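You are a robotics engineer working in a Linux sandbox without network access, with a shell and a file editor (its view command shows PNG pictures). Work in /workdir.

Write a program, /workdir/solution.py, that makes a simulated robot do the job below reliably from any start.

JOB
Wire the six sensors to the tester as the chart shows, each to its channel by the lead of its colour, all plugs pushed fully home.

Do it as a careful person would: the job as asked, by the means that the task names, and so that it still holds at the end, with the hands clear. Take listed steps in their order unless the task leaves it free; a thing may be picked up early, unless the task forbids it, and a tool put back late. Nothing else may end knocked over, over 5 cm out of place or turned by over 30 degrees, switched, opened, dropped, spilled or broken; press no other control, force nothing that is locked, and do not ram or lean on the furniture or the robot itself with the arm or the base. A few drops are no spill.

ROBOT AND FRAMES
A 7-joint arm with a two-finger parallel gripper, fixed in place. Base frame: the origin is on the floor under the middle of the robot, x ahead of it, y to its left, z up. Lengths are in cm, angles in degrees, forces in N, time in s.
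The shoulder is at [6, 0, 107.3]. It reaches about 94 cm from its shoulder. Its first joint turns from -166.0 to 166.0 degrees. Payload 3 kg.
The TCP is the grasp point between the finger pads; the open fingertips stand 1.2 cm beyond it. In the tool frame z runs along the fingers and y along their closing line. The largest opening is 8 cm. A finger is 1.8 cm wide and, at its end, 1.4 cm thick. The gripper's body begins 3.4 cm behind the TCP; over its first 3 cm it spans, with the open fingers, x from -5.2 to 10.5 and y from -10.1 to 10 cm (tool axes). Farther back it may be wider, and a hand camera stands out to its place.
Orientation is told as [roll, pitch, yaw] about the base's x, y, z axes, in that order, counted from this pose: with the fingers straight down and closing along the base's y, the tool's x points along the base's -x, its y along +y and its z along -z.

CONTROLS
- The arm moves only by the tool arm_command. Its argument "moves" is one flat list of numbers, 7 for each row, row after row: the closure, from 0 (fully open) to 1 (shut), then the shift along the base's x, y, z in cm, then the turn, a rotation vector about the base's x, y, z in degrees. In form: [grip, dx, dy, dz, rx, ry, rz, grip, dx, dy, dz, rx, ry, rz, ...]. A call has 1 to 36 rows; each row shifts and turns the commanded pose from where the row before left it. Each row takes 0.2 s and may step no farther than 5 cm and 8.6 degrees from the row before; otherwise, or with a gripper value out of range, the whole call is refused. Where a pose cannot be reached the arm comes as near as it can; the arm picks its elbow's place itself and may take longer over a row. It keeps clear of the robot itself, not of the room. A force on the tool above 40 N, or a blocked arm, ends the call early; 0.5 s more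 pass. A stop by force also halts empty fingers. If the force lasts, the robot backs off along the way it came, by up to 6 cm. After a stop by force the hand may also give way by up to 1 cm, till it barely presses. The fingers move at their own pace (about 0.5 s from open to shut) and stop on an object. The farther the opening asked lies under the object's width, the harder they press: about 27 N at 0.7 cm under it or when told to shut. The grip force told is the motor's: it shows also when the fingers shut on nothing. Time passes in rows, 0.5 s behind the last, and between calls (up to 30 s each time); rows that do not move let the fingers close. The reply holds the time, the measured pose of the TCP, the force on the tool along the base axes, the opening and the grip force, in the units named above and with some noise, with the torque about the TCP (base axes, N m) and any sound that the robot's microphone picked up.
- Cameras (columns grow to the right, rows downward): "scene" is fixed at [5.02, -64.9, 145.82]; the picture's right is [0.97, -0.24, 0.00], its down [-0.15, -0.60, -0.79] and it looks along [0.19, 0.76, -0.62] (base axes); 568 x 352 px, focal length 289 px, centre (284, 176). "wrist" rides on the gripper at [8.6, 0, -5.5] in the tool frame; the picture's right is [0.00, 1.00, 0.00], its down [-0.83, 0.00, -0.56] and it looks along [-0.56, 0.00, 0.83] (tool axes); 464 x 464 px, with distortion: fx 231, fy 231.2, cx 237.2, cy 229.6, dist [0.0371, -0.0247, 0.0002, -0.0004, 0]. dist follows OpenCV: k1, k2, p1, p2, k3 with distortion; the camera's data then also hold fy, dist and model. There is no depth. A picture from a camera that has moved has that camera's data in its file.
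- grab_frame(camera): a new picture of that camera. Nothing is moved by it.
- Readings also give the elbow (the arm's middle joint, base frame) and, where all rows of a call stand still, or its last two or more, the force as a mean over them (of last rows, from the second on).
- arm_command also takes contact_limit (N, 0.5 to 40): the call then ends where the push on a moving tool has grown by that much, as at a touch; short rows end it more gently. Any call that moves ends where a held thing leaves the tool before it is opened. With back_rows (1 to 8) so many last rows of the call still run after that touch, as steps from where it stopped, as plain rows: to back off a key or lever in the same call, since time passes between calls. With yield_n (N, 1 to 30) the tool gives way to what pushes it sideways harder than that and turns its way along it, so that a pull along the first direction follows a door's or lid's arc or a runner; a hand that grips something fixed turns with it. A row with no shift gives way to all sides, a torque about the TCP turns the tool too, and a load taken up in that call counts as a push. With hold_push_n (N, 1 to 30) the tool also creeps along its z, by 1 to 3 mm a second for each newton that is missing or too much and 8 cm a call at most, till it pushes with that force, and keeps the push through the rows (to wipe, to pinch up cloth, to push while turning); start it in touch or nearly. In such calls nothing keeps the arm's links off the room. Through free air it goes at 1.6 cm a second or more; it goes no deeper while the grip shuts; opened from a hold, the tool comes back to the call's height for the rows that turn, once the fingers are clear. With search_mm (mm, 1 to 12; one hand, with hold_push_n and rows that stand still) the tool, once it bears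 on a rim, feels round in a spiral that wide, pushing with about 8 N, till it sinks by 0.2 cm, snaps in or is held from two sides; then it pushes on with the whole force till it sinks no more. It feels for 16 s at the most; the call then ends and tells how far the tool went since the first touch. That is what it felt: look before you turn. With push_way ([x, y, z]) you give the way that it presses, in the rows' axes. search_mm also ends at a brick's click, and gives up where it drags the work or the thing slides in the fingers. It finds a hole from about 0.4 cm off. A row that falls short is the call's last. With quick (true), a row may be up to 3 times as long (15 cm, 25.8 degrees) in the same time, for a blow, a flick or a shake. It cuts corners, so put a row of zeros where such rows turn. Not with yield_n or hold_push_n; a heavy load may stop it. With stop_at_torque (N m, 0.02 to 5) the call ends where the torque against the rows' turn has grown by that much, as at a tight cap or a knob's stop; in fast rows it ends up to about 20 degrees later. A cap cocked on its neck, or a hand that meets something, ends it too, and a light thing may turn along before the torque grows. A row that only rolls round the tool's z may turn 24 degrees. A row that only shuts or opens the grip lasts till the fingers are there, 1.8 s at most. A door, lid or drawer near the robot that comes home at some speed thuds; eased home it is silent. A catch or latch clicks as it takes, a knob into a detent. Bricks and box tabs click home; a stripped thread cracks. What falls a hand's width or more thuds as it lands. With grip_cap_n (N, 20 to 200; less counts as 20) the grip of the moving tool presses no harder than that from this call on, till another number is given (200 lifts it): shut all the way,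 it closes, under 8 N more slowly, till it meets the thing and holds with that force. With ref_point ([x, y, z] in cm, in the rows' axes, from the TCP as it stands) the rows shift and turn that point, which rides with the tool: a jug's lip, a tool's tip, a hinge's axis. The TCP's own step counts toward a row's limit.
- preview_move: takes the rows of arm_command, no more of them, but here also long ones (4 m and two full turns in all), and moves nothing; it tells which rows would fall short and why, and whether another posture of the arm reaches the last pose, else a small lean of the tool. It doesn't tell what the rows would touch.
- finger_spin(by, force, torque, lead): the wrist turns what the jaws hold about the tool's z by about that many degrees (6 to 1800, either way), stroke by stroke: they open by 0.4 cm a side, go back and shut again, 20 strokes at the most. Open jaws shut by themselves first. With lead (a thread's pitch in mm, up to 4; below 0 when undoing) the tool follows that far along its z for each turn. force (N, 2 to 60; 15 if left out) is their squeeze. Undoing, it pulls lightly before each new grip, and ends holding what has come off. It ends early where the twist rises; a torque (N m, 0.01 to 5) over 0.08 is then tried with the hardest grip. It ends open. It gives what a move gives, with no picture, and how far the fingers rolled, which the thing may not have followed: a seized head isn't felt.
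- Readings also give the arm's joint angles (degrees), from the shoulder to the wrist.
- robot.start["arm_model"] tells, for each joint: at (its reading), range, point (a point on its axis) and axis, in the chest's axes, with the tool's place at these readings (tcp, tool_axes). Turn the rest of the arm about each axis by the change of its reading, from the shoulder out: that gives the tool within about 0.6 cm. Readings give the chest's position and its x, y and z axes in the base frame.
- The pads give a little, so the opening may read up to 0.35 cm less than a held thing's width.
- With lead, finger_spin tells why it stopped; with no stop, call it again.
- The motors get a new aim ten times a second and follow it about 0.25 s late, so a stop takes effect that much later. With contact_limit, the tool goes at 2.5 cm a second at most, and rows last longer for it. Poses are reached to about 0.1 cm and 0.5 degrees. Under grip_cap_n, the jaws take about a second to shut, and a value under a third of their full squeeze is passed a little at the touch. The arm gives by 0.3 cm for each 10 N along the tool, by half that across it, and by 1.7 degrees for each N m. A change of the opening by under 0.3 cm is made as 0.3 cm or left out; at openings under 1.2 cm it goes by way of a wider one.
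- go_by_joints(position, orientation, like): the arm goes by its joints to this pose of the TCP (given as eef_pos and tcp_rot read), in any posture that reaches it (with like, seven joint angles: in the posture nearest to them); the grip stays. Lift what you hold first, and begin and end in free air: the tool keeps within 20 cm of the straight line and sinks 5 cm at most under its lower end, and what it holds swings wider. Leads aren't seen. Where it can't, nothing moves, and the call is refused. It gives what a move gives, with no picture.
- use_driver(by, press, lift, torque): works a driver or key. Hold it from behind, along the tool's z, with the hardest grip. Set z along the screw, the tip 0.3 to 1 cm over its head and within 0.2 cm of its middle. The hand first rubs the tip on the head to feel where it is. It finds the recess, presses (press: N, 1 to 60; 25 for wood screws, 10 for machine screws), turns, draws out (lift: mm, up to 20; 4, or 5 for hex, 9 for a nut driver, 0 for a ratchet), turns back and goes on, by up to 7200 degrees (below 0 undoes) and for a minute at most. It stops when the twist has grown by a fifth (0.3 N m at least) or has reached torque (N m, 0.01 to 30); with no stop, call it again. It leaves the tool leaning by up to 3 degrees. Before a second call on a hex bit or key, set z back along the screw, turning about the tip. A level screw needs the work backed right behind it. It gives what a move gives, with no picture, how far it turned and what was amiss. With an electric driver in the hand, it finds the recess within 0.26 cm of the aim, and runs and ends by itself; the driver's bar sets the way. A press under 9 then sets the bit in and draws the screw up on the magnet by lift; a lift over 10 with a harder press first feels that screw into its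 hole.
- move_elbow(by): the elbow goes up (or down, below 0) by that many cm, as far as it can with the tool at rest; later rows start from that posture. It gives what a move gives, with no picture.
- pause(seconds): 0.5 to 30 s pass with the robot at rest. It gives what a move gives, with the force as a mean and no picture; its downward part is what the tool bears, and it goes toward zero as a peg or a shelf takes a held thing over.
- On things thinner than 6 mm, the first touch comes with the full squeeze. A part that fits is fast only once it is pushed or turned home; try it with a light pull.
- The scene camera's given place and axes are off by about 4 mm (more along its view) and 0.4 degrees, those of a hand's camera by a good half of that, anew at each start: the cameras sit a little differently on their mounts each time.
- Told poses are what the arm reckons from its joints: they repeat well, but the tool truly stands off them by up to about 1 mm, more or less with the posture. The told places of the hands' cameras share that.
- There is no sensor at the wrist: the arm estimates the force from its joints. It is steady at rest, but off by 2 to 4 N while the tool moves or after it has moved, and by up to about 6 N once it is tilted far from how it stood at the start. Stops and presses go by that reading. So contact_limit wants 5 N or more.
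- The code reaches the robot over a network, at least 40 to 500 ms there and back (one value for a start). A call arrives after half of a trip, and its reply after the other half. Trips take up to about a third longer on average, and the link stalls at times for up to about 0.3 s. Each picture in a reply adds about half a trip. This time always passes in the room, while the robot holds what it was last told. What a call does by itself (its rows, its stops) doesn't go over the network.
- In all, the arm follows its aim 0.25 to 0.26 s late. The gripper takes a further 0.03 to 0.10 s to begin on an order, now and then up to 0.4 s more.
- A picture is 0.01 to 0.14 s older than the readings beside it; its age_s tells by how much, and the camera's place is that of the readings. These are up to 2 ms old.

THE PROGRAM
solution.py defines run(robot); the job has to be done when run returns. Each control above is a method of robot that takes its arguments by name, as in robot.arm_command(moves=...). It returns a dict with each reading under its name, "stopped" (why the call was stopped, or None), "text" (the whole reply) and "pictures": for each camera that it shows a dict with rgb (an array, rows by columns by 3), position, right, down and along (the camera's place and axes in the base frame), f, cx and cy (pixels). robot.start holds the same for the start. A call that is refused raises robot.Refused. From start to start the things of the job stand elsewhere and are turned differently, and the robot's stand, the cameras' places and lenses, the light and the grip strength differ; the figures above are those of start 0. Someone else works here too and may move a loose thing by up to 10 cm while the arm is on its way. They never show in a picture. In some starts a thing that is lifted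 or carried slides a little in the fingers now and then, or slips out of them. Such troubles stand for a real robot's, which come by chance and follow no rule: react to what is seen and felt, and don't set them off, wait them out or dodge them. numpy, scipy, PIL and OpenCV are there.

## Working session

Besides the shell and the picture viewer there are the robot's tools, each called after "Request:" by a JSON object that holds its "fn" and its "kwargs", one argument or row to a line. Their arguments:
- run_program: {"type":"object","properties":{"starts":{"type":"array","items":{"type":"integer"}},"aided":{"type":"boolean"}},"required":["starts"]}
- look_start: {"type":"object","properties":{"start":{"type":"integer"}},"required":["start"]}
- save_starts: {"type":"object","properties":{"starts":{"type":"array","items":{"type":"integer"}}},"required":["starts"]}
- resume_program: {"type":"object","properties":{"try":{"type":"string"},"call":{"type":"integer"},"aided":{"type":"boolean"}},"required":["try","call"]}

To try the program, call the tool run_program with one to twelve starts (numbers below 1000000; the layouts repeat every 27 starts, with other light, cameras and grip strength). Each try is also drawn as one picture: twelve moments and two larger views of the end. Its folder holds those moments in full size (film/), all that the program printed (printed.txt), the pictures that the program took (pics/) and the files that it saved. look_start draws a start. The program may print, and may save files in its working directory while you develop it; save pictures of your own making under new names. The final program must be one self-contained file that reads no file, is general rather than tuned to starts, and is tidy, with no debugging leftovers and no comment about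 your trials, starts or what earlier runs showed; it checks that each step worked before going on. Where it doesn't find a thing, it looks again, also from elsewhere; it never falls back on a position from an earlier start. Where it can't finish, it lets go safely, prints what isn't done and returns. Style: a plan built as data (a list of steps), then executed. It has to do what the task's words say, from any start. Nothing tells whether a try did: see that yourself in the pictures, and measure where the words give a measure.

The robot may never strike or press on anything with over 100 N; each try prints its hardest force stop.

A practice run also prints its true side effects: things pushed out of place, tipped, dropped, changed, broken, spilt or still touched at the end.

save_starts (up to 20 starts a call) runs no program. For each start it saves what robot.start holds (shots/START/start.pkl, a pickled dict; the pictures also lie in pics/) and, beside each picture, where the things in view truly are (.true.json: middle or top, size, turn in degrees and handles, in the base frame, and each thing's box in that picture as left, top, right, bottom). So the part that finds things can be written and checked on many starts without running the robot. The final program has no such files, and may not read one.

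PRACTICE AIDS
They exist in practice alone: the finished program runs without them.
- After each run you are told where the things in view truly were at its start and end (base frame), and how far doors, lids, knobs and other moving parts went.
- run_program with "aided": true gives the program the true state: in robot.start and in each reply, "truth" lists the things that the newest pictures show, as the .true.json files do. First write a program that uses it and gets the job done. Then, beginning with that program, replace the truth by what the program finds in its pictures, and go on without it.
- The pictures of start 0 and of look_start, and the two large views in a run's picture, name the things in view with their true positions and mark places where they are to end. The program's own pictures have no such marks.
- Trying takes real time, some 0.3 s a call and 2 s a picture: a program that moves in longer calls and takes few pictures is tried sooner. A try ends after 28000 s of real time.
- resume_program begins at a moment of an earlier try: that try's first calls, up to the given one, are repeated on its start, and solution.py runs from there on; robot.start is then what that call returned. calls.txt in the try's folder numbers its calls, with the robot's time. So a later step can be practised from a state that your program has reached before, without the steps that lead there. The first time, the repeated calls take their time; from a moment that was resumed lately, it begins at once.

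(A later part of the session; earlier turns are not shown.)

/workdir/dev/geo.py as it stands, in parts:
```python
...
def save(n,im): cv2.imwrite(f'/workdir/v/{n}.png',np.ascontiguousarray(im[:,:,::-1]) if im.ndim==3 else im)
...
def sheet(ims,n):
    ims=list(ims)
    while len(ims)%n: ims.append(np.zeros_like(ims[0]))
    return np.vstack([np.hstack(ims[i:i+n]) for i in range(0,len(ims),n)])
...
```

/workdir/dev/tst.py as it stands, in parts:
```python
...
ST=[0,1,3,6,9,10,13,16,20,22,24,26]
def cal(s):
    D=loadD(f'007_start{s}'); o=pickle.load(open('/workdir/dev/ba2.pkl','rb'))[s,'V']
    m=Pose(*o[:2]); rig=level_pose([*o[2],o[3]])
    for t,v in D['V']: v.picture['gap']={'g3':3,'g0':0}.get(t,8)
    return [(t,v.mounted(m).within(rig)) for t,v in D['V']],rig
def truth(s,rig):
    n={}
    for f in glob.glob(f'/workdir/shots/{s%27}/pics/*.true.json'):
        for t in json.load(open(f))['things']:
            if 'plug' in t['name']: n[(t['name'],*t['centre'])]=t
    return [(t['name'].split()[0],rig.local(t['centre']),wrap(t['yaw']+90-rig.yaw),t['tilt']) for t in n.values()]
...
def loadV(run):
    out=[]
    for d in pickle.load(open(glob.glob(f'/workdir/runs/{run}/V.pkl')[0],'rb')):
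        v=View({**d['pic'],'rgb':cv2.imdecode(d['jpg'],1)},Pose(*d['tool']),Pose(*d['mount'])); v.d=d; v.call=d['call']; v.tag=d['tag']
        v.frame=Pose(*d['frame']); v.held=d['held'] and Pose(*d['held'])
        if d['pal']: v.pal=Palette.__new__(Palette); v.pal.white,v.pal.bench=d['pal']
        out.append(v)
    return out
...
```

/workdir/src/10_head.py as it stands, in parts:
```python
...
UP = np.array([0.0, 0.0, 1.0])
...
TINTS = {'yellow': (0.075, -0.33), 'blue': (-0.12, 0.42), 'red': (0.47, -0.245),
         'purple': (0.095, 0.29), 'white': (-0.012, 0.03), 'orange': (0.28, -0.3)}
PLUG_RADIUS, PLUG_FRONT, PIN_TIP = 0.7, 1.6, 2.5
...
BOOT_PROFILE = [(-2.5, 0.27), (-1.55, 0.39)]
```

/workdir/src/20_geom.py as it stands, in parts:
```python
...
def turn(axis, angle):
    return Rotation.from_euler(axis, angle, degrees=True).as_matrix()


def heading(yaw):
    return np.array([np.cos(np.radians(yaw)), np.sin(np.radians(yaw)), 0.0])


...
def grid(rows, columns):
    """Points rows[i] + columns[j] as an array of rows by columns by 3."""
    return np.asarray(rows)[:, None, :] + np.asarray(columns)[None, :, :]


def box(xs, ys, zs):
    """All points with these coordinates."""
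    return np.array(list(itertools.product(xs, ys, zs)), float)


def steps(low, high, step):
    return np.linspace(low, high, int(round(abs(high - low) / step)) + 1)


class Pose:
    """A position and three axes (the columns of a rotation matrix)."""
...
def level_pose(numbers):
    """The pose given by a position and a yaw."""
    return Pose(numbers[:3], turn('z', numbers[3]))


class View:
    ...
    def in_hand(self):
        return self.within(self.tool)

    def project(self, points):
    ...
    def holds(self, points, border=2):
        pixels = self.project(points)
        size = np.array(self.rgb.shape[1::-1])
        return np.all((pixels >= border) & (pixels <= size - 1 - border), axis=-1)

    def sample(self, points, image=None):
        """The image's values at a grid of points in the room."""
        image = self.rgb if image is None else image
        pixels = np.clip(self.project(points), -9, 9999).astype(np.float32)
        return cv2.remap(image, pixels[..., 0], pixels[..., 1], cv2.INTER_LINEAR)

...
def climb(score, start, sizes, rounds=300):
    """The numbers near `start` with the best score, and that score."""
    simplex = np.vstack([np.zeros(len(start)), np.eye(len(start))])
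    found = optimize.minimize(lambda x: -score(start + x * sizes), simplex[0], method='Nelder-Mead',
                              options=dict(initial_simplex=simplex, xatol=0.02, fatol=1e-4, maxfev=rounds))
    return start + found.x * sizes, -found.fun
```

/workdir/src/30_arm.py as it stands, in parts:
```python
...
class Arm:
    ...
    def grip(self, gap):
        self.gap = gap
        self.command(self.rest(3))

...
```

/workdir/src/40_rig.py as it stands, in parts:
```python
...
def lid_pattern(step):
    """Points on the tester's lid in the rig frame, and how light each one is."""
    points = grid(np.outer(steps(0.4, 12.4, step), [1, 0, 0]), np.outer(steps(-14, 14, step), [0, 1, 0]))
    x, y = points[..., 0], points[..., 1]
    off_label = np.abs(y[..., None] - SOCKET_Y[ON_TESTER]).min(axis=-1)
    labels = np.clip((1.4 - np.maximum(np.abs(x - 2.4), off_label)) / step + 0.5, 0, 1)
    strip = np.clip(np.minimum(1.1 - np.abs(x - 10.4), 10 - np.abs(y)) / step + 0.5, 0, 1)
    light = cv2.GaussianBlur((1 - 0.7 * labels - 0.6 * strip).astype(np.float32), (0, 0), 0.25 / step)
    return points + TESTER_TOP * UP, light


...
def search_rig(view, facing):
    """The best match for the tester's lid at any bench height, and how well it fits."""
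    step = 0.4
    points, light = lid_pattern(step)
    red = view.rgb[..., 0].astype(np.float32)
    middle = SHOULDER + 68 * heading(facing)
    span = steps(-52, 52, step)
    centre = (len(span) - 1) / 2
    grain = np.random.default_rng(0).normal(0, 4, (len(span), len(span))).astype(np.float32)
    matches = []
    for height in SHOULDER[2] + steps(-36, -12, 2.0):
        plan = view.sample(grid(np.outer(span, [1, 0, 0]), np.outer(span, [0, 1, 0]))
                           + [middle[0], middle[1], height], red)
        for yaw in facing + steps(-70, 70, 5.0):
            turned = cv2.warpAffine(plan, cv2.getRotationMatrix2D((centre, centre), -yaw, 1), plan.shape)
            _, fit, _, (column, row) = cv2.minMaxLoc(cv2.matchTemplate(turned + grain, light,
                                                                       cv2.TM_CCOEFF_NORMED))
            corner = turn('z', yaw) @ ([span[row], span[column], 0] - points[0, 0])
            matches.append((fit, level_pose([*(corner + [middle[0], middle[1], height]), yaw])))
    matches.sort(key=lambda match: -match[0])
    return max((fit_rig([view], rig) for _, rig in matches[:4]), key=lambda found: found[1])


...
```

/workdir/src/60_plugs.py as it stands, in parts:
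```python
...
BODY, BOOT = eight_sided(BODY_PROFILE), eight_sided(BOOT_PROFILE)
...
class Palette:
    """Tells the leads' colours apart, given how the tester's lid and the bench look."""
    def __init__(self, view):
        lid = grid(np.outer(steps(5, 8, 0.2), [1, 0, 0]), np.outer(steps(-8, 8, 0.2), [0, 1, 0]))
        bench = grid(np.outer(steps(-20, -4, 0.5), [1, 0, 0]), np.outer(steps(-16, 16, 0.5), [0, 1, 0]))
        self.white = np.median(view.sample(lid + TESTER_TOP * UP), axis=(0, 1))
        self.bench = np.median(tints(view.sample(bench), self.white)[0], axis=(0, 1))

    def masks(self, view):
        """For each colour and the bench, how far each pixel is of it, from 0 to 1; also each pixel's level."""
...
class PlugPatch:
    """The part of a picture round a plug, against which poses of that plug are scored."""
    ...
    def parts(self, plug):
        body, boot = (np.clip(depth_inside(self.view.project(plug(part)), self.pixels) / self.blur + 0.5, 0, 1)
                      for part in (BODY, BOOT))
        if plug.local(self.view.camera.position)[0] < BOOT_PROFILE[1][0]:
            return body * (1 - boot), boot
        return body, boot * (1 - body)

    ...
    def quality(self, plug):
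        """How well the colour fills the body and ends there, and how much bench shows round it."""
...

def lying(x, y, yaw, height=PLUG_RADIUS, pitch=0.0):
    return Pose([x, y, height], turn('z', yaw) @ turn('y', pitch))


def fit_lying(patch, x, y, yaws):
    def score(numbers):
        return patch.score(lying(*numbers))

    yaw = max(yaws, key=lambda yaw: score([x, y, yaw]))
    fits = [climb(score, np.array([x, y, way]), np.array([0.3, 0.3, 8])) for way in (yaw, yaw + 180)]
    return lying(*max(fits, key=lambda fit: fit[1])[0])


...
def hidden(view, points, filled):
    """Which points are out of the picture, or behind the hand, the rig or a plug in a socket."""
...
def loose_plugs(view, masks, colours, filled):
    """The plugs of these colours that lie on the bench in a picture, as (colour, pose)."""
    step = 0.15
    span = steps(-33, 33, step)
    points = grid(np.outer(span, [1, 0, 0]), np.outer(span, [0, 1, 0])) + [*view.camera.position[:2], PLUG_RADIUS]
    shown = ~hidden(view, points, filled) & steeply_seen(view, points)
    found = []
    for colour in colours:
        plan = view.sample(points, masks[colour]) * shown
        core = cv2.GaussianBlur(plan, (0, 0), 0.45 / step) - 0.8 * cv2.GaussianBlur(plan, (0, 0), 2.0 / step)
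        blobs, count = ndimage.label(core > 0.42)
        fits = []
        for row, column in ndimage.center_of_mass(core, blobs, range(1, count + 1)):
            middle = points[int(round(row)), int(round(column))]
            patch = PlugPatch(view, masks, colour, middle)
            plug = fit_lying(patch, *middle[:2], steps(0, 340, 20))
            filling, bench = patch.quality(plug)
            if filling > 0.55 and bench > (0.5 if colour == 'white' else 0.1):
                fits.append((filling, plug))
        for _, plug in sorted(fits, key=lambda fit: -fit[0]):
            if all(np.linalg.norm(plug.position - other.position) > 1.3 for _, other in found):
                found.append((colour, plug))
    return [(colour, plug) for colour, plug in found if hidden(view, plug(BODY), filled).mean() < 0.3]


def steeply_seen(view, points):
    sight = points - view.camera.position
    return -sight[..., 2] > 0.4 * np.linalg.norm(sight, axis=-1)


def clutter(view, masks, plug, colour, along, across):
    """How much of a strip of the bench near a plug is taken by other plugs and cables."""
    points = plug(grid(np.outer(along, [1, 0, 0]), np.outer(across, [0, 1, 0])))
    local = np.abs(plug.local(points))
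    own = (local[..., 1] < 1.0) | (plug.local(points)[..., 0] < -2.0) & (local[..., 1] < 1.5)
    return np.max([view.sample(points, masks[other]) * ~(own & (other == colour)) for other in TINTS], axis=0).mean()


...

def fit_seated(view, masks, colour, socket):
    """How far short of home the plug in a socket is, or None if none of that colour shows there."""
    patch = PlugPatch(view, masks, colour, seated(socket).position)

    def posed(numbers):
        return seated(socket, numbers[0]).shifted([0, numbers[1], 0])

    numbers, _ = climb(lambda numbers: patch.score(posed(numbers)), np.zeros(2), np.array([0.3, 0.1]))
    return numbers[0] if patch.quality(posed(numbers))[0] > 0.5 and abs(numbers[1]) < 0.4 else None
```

View /workdir/v/a.png

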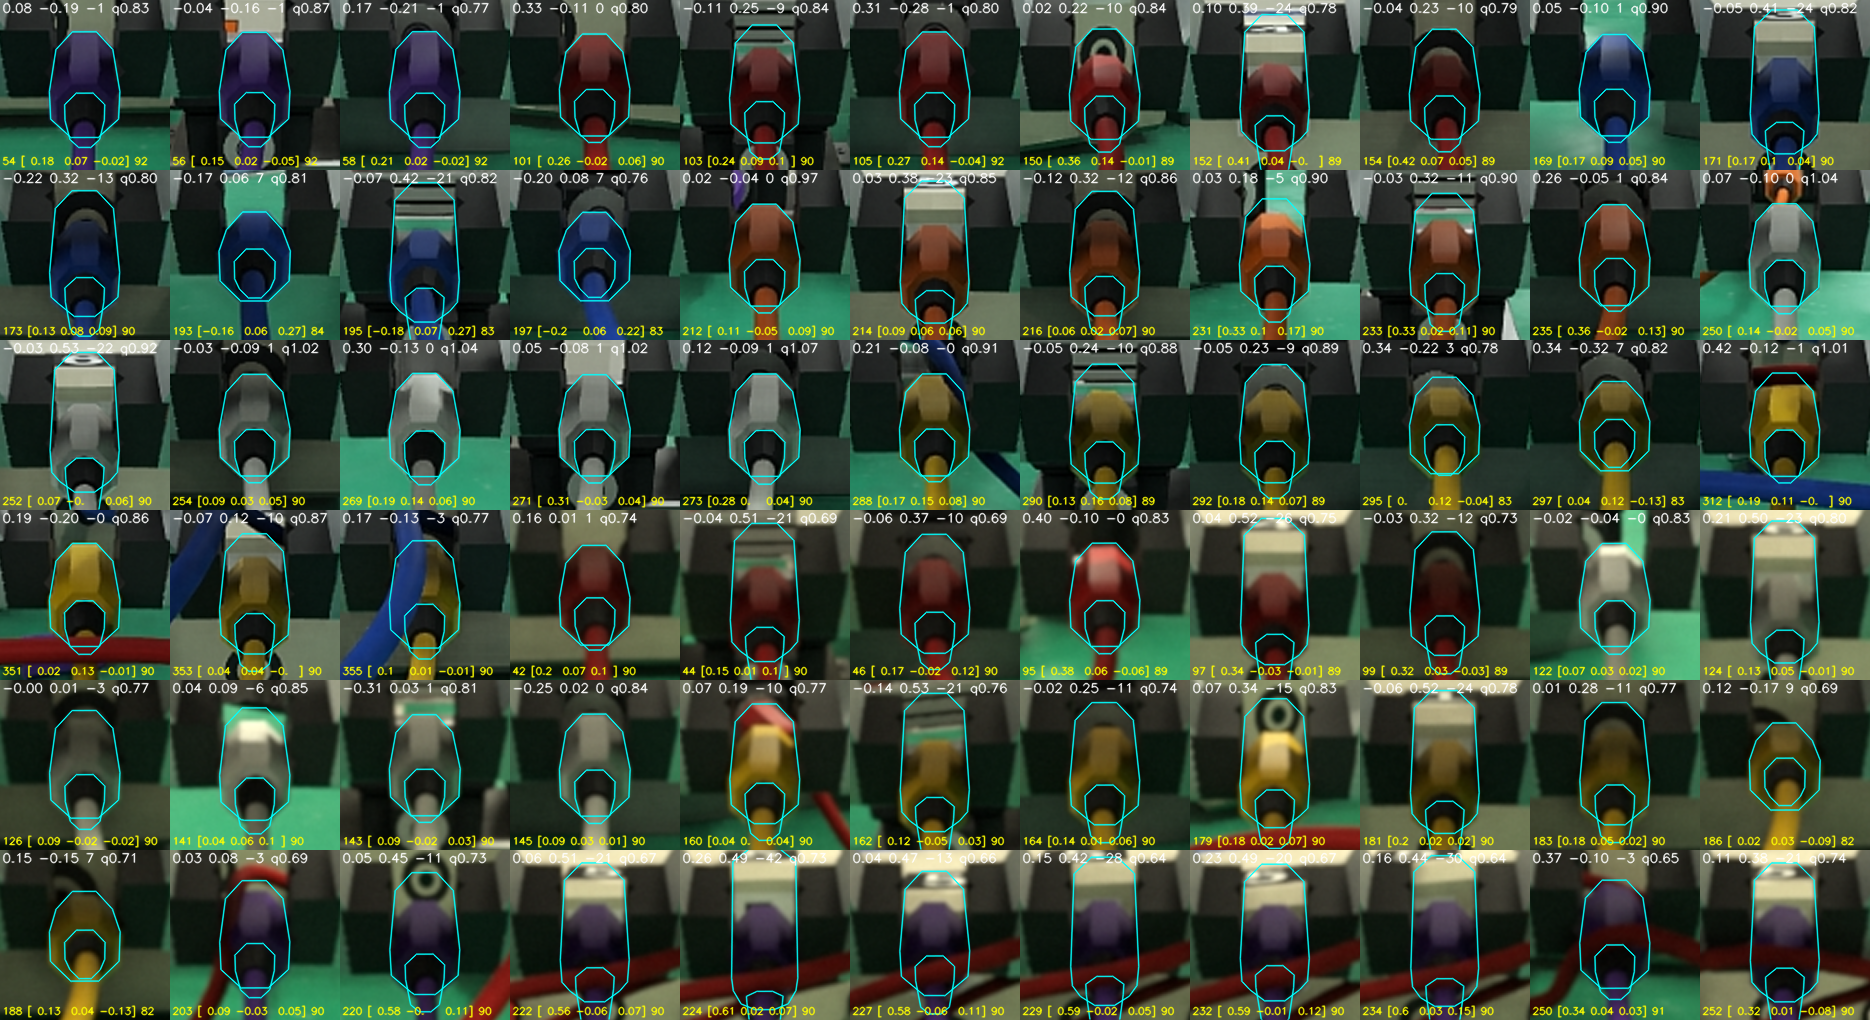

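```bash
cd /workdir; cp -r src src_v1; python3 - <<'EOF'
import re
p='src/60_plugs.py'; s=open(p).read()
a=s.index('def clutter(view'); b=s.index('def fit_seated(')
s=s[:a]+'''def outline_strength(view, slopes, corners):
    """How strong the picture's edges are along the outline of a convex part."""
    hull = cv2.convexHull(np.float32(view.project(corners)))[:, 0]
    sides = np.roll(hull, -1, axis=0) - hull
    lengths = np.linalg.norm(sides, axis=1) + 1e-6
    pixels = np.float32(hull[:, None] + sides[:, None] * steps(0.1, 0.9, 0.2)[:, None])
    dx, dy = (cv2.remap(slope, pixels[..., 0], pixels[..., 1], cv2.INTER_CUBIC) for slope in slopes)
    across = np.linalg.norm(dx * sides[:, None, 1:] - dy * sides[:, None, :1], axis=-1) / lengths[:, None]
    return np.sqrt(across).mean(axis=1) @ lengths / lengths.sum()


def fit_held(view, masks, colour, grip):
    """How a plug seen over the bench lies off `grip` in the fingers (along, up, pitch), and how well it shows."""
    view = view.in_hand()
    patch = PlugPatch(view, masks, colour, grip.position, span=2.2)
    slopes = np.gradient(cv2.GaussianBlur(np.log(np.float32(view.rgb) + 12), (0, 0), 0.8), axis=(1, 0))

    def score(numbers):
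        plug = grip @ slid(*numbers)
        body = patch.parts(plug)[0]
        return (outline_strength(view, slopes, plug(BODY)) + 0.5 * outline_strength(view, slopes, plug(BOOT))
                + 0.3 * body @ (0.5 - patch.bench) / patch.area - 0.05 * numbers[0] ** 2)

    starts = [np.array([0, rise, pitch]) for rise in steps(-0.7, 0.5, 0.1) for pitch in steps(-24, 24, 3.0)]
    numbers, _ = climb(score, max(starts, key=score), np.array([0.2, 0.05, 2]))
    return numbers, patch.quality(grip @ slid(*numbers))[0]


def slid(along, up, pitch):
    return Pose([along, 0, up], turn('y', pitch))


'''+s[b:]
s=s.replace('''def fit_lying(patch, x, y, yaws):
    def score(numbers):
        return patch.score(lying(*numbers))

    yaw = max(yaws, key=lambda yaw: score([x, y, yaw]))
    fits = [climb(score, np.array([x, y, way]), np.array([0.3, 0.3, 8])) for way in (yaw, yaw + 180)]
    return lying(*max(fits, key=lambda fit: fit[1])[0])
''','''def fit_lying(patch, mask, x, y):
    """The pose of a plug that lies near (x, y), with its cable behind it."""
    def score(numbers):
        return patch.score(lying(*numbers))

    def with_cable(fit):
        stub = lying(*fit[0], height=0.5)(area((-4.6, -3.0), (-0.7, 0.7), 0.2))
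        return fit[1] + 0.5 * patch.view.sample(stub, mask).max(axis=1).mean()

    yaw = max(steps(0, 340, 20), key=lambda yaw: score([x, y, yaw]))
    fits = [climb(score, np.array([x, y, way]), np.array([0.3, 0.3, 8])) for way in (yaw, yaw + 180)]
    return lying(*max(fits, key=with_cable)[0])
''')
s=s.replace("plug = fit_lying(patch, *middle[:2], steps(0, 340, 20))","plug = fit_lying(patch, masks[colour], *middle[:2])")
s=s.replace("def lying(x, y, yaw, height=PLUG_RADIUS, pitch=0.0):\n    return Pose([x, y, height], turn('z', yaw) @ turn('y', pitch))","def lying(x, y, yaw, height=PLUG_RADIUS):\n    return level_pose([x, y, height, yaw])")
s=s.replace('''    span = steps(-33, 33, step)
    points = grid(np.outer(span, [1, 0, 0]), np.outer(span, [0, 1, 0])) + [*view.camera.position[:2], PLUG_RADIUS]
''','''    points = area((-33, 33), (-33, 33), step) + [*view.camera.position[:2], PLUG_RADIUS]
''')
s=s.replace('''        lid = grid(np.outer(steps(5, 8, 0.2), [1, 0, 0]), np.outer(steps(-8, 8, 0.2), [0, 1, 0]))
        bench = grid(np.outer(steps(-20, -4, 0.5), [1, 0, 0]), np.outer(steps(-16, 16, 0.5), [0, 1, 0]))
''','''        lid, bench = area((5, 8), (-8, 8), 0.2), area((-20, -4), (-16, 16), 0.5)
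''')
s+='''

class BenchMap:
    """Where each lead was last seen on the bench."""

    STEP = 0.2

    def __init__(self):
        self.points = area((-40, 0), (-58, 58), self.STEP) + 0.3 * UP
        self.layers = {colour: np.zeros(self.points.shape[:2], np.float32) for colour in TINTS}

    def update(self, view, masks, filled):
        shown = ~hidden(view, self.points, filled) & steeply_seen(view, self.points)
        for colour, layer in self.layers.items():
            layer[shown] = view.sample(self.points, masks[colour])[shown]

    def seen(self, colour, points):
        cells = np.float32((points - self.points[0, 0]) / self.STEP)
        return cv2.remap(self.layers[colour], cells[..., 1], cells[..., 0], cv2.INTER_LINEAR)

    def others(self, colour, points):
        return np.max([self.seen(other, points) for other in TINTS if other != colour], axis=0)

    def crowding(self, colour, place, radius):
        """The area that other leads take up round a place, weighted by nearness."""
        around = area((-2 * radius, 2 * radius), (-2 * radius, 2 * radius), 0.25)
        return 0.25 ** 2 * np.sum(self.others(colour, around + place) * np.exp(-(around ** 2).sum(-1) / radius ** 2))

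    def cable(self, colour, plug):
        """Poses along the cable behind a plug, facing the plug, as far as it can be followed."""
        poses, last = [], plug @ lying(BOOT_PROFILE[0][0], 0, 0)
        for _ in range(8):
            ways = last.yaw + np.array(sorted(steps(-40, 40, 4.0), key=abs))
            rays = np.array([last.position - np.outer(steps(0.6, 2.6, 0.2), heading(way)) for way in ways])
            fills = self.seen(colour, rays).mean(axis=1)
            if fills.max() < 0.25:
                break
            way = np.average(ways, weights=fills ** 6)
            last = lying(*(last.position - 1.6 * heading(way))[:2], way)
            poses.append(last)
        return poses
'''
open(p,'w').write(s)
p='src/20_geom.py'; s=open(p).read()
s=s.replace('''def box(xs, ys, zs):''','''def area(xs, ys, step):
    """A grid of points at height zero over these ranges of x and y."""
    return grid(np.outer(steps(*xs, step), [1, 0, 0]), np.outer(steps(*ys, step), [0, 1, 0]))


def box(xs, ys, zs):''')
open(p,'w').write(s)
p='src/40_rig.py'; s=open(p).read()
s=s.replace("grid(np.outer(steps(0.4, 12.4, step), [1, 0, 0]), np.outer(steps(-14, 14, step), [0, 1, 0]))","area((0.4, 12.4), (-14, 14), step)")
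s=s.replace('''view.sample(grid(np.outer(span, [1, 0, 0]), np.outer(span, [0, 1, 0]))
                           + [middle[0], middle[1], height], red)''','''view.sample(area((-52, 52), (-52, 52), step) + [middle[0], middle[1], height], red)''')
open(p,'w').write(s)
EOF
cd dev; rm -f ../v/a.png; cat > x.py <<'EOF'
from tst import *
COL=dict(yellow=(255,220,0),blue=(40,80,255),red=(255,0,0),purple=(170,60,255),white=(255,255,255),orange=(255,140,0))
def mapim(m):
    im=np.zeros(m.points.shape,np.float32)
    for c,l in m.layers.items(): im=np.maximum(im,l[...,None]*COL[c])
    return np.ascontiguousarray(im[::-1,::-1].astype(np.uint8))
def px(m,p): return (int(round((58-p[1])/0.2)),int(round(-p[0]/0.2)))
ims=[]
V=loadV('009_start13')
for c in (226,228):
    v=[v for v in V if v.call==c][0]; m=BenchMap(); m.update(v,v.pal.masks(v),[]); ims.append(mapim(m))
for s in ST[:10]:
    views,rig=cal(s); m=BenchMap(); L=[]
    vs=[v for t,v in views if v.picture['gap']>=8 and v.camera.position[2]>20 and v.camera.axes[2,2]<-0.6]
    pal=Palette(max(vs,key=lambda v:v.holds(area((5,8),(-8,8),1)+8.8*UP).mean()*~hidden(v,np.array([[6,0,9.5]]),[])[0]-abs(v.camera.position[1])/100))
    for v in sorted(vs,key=lambda v:-v.camera.position[2]):
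        k=pal.masks(v); m.update(v,k,[])
    L=[(c,lying(*p[:2],y)) for c,p,y,t in truth(s,rig)]
    im=mapim(m)
    for c,p in L:
        for q in m.cable(c,p): cv2.circle(im,px(m,q.position),2,(0,255,255),1)
    ims.append(im)
save('a',sheet(ims,3))
EOF
python3 x.py
```

```text
(no output)
```

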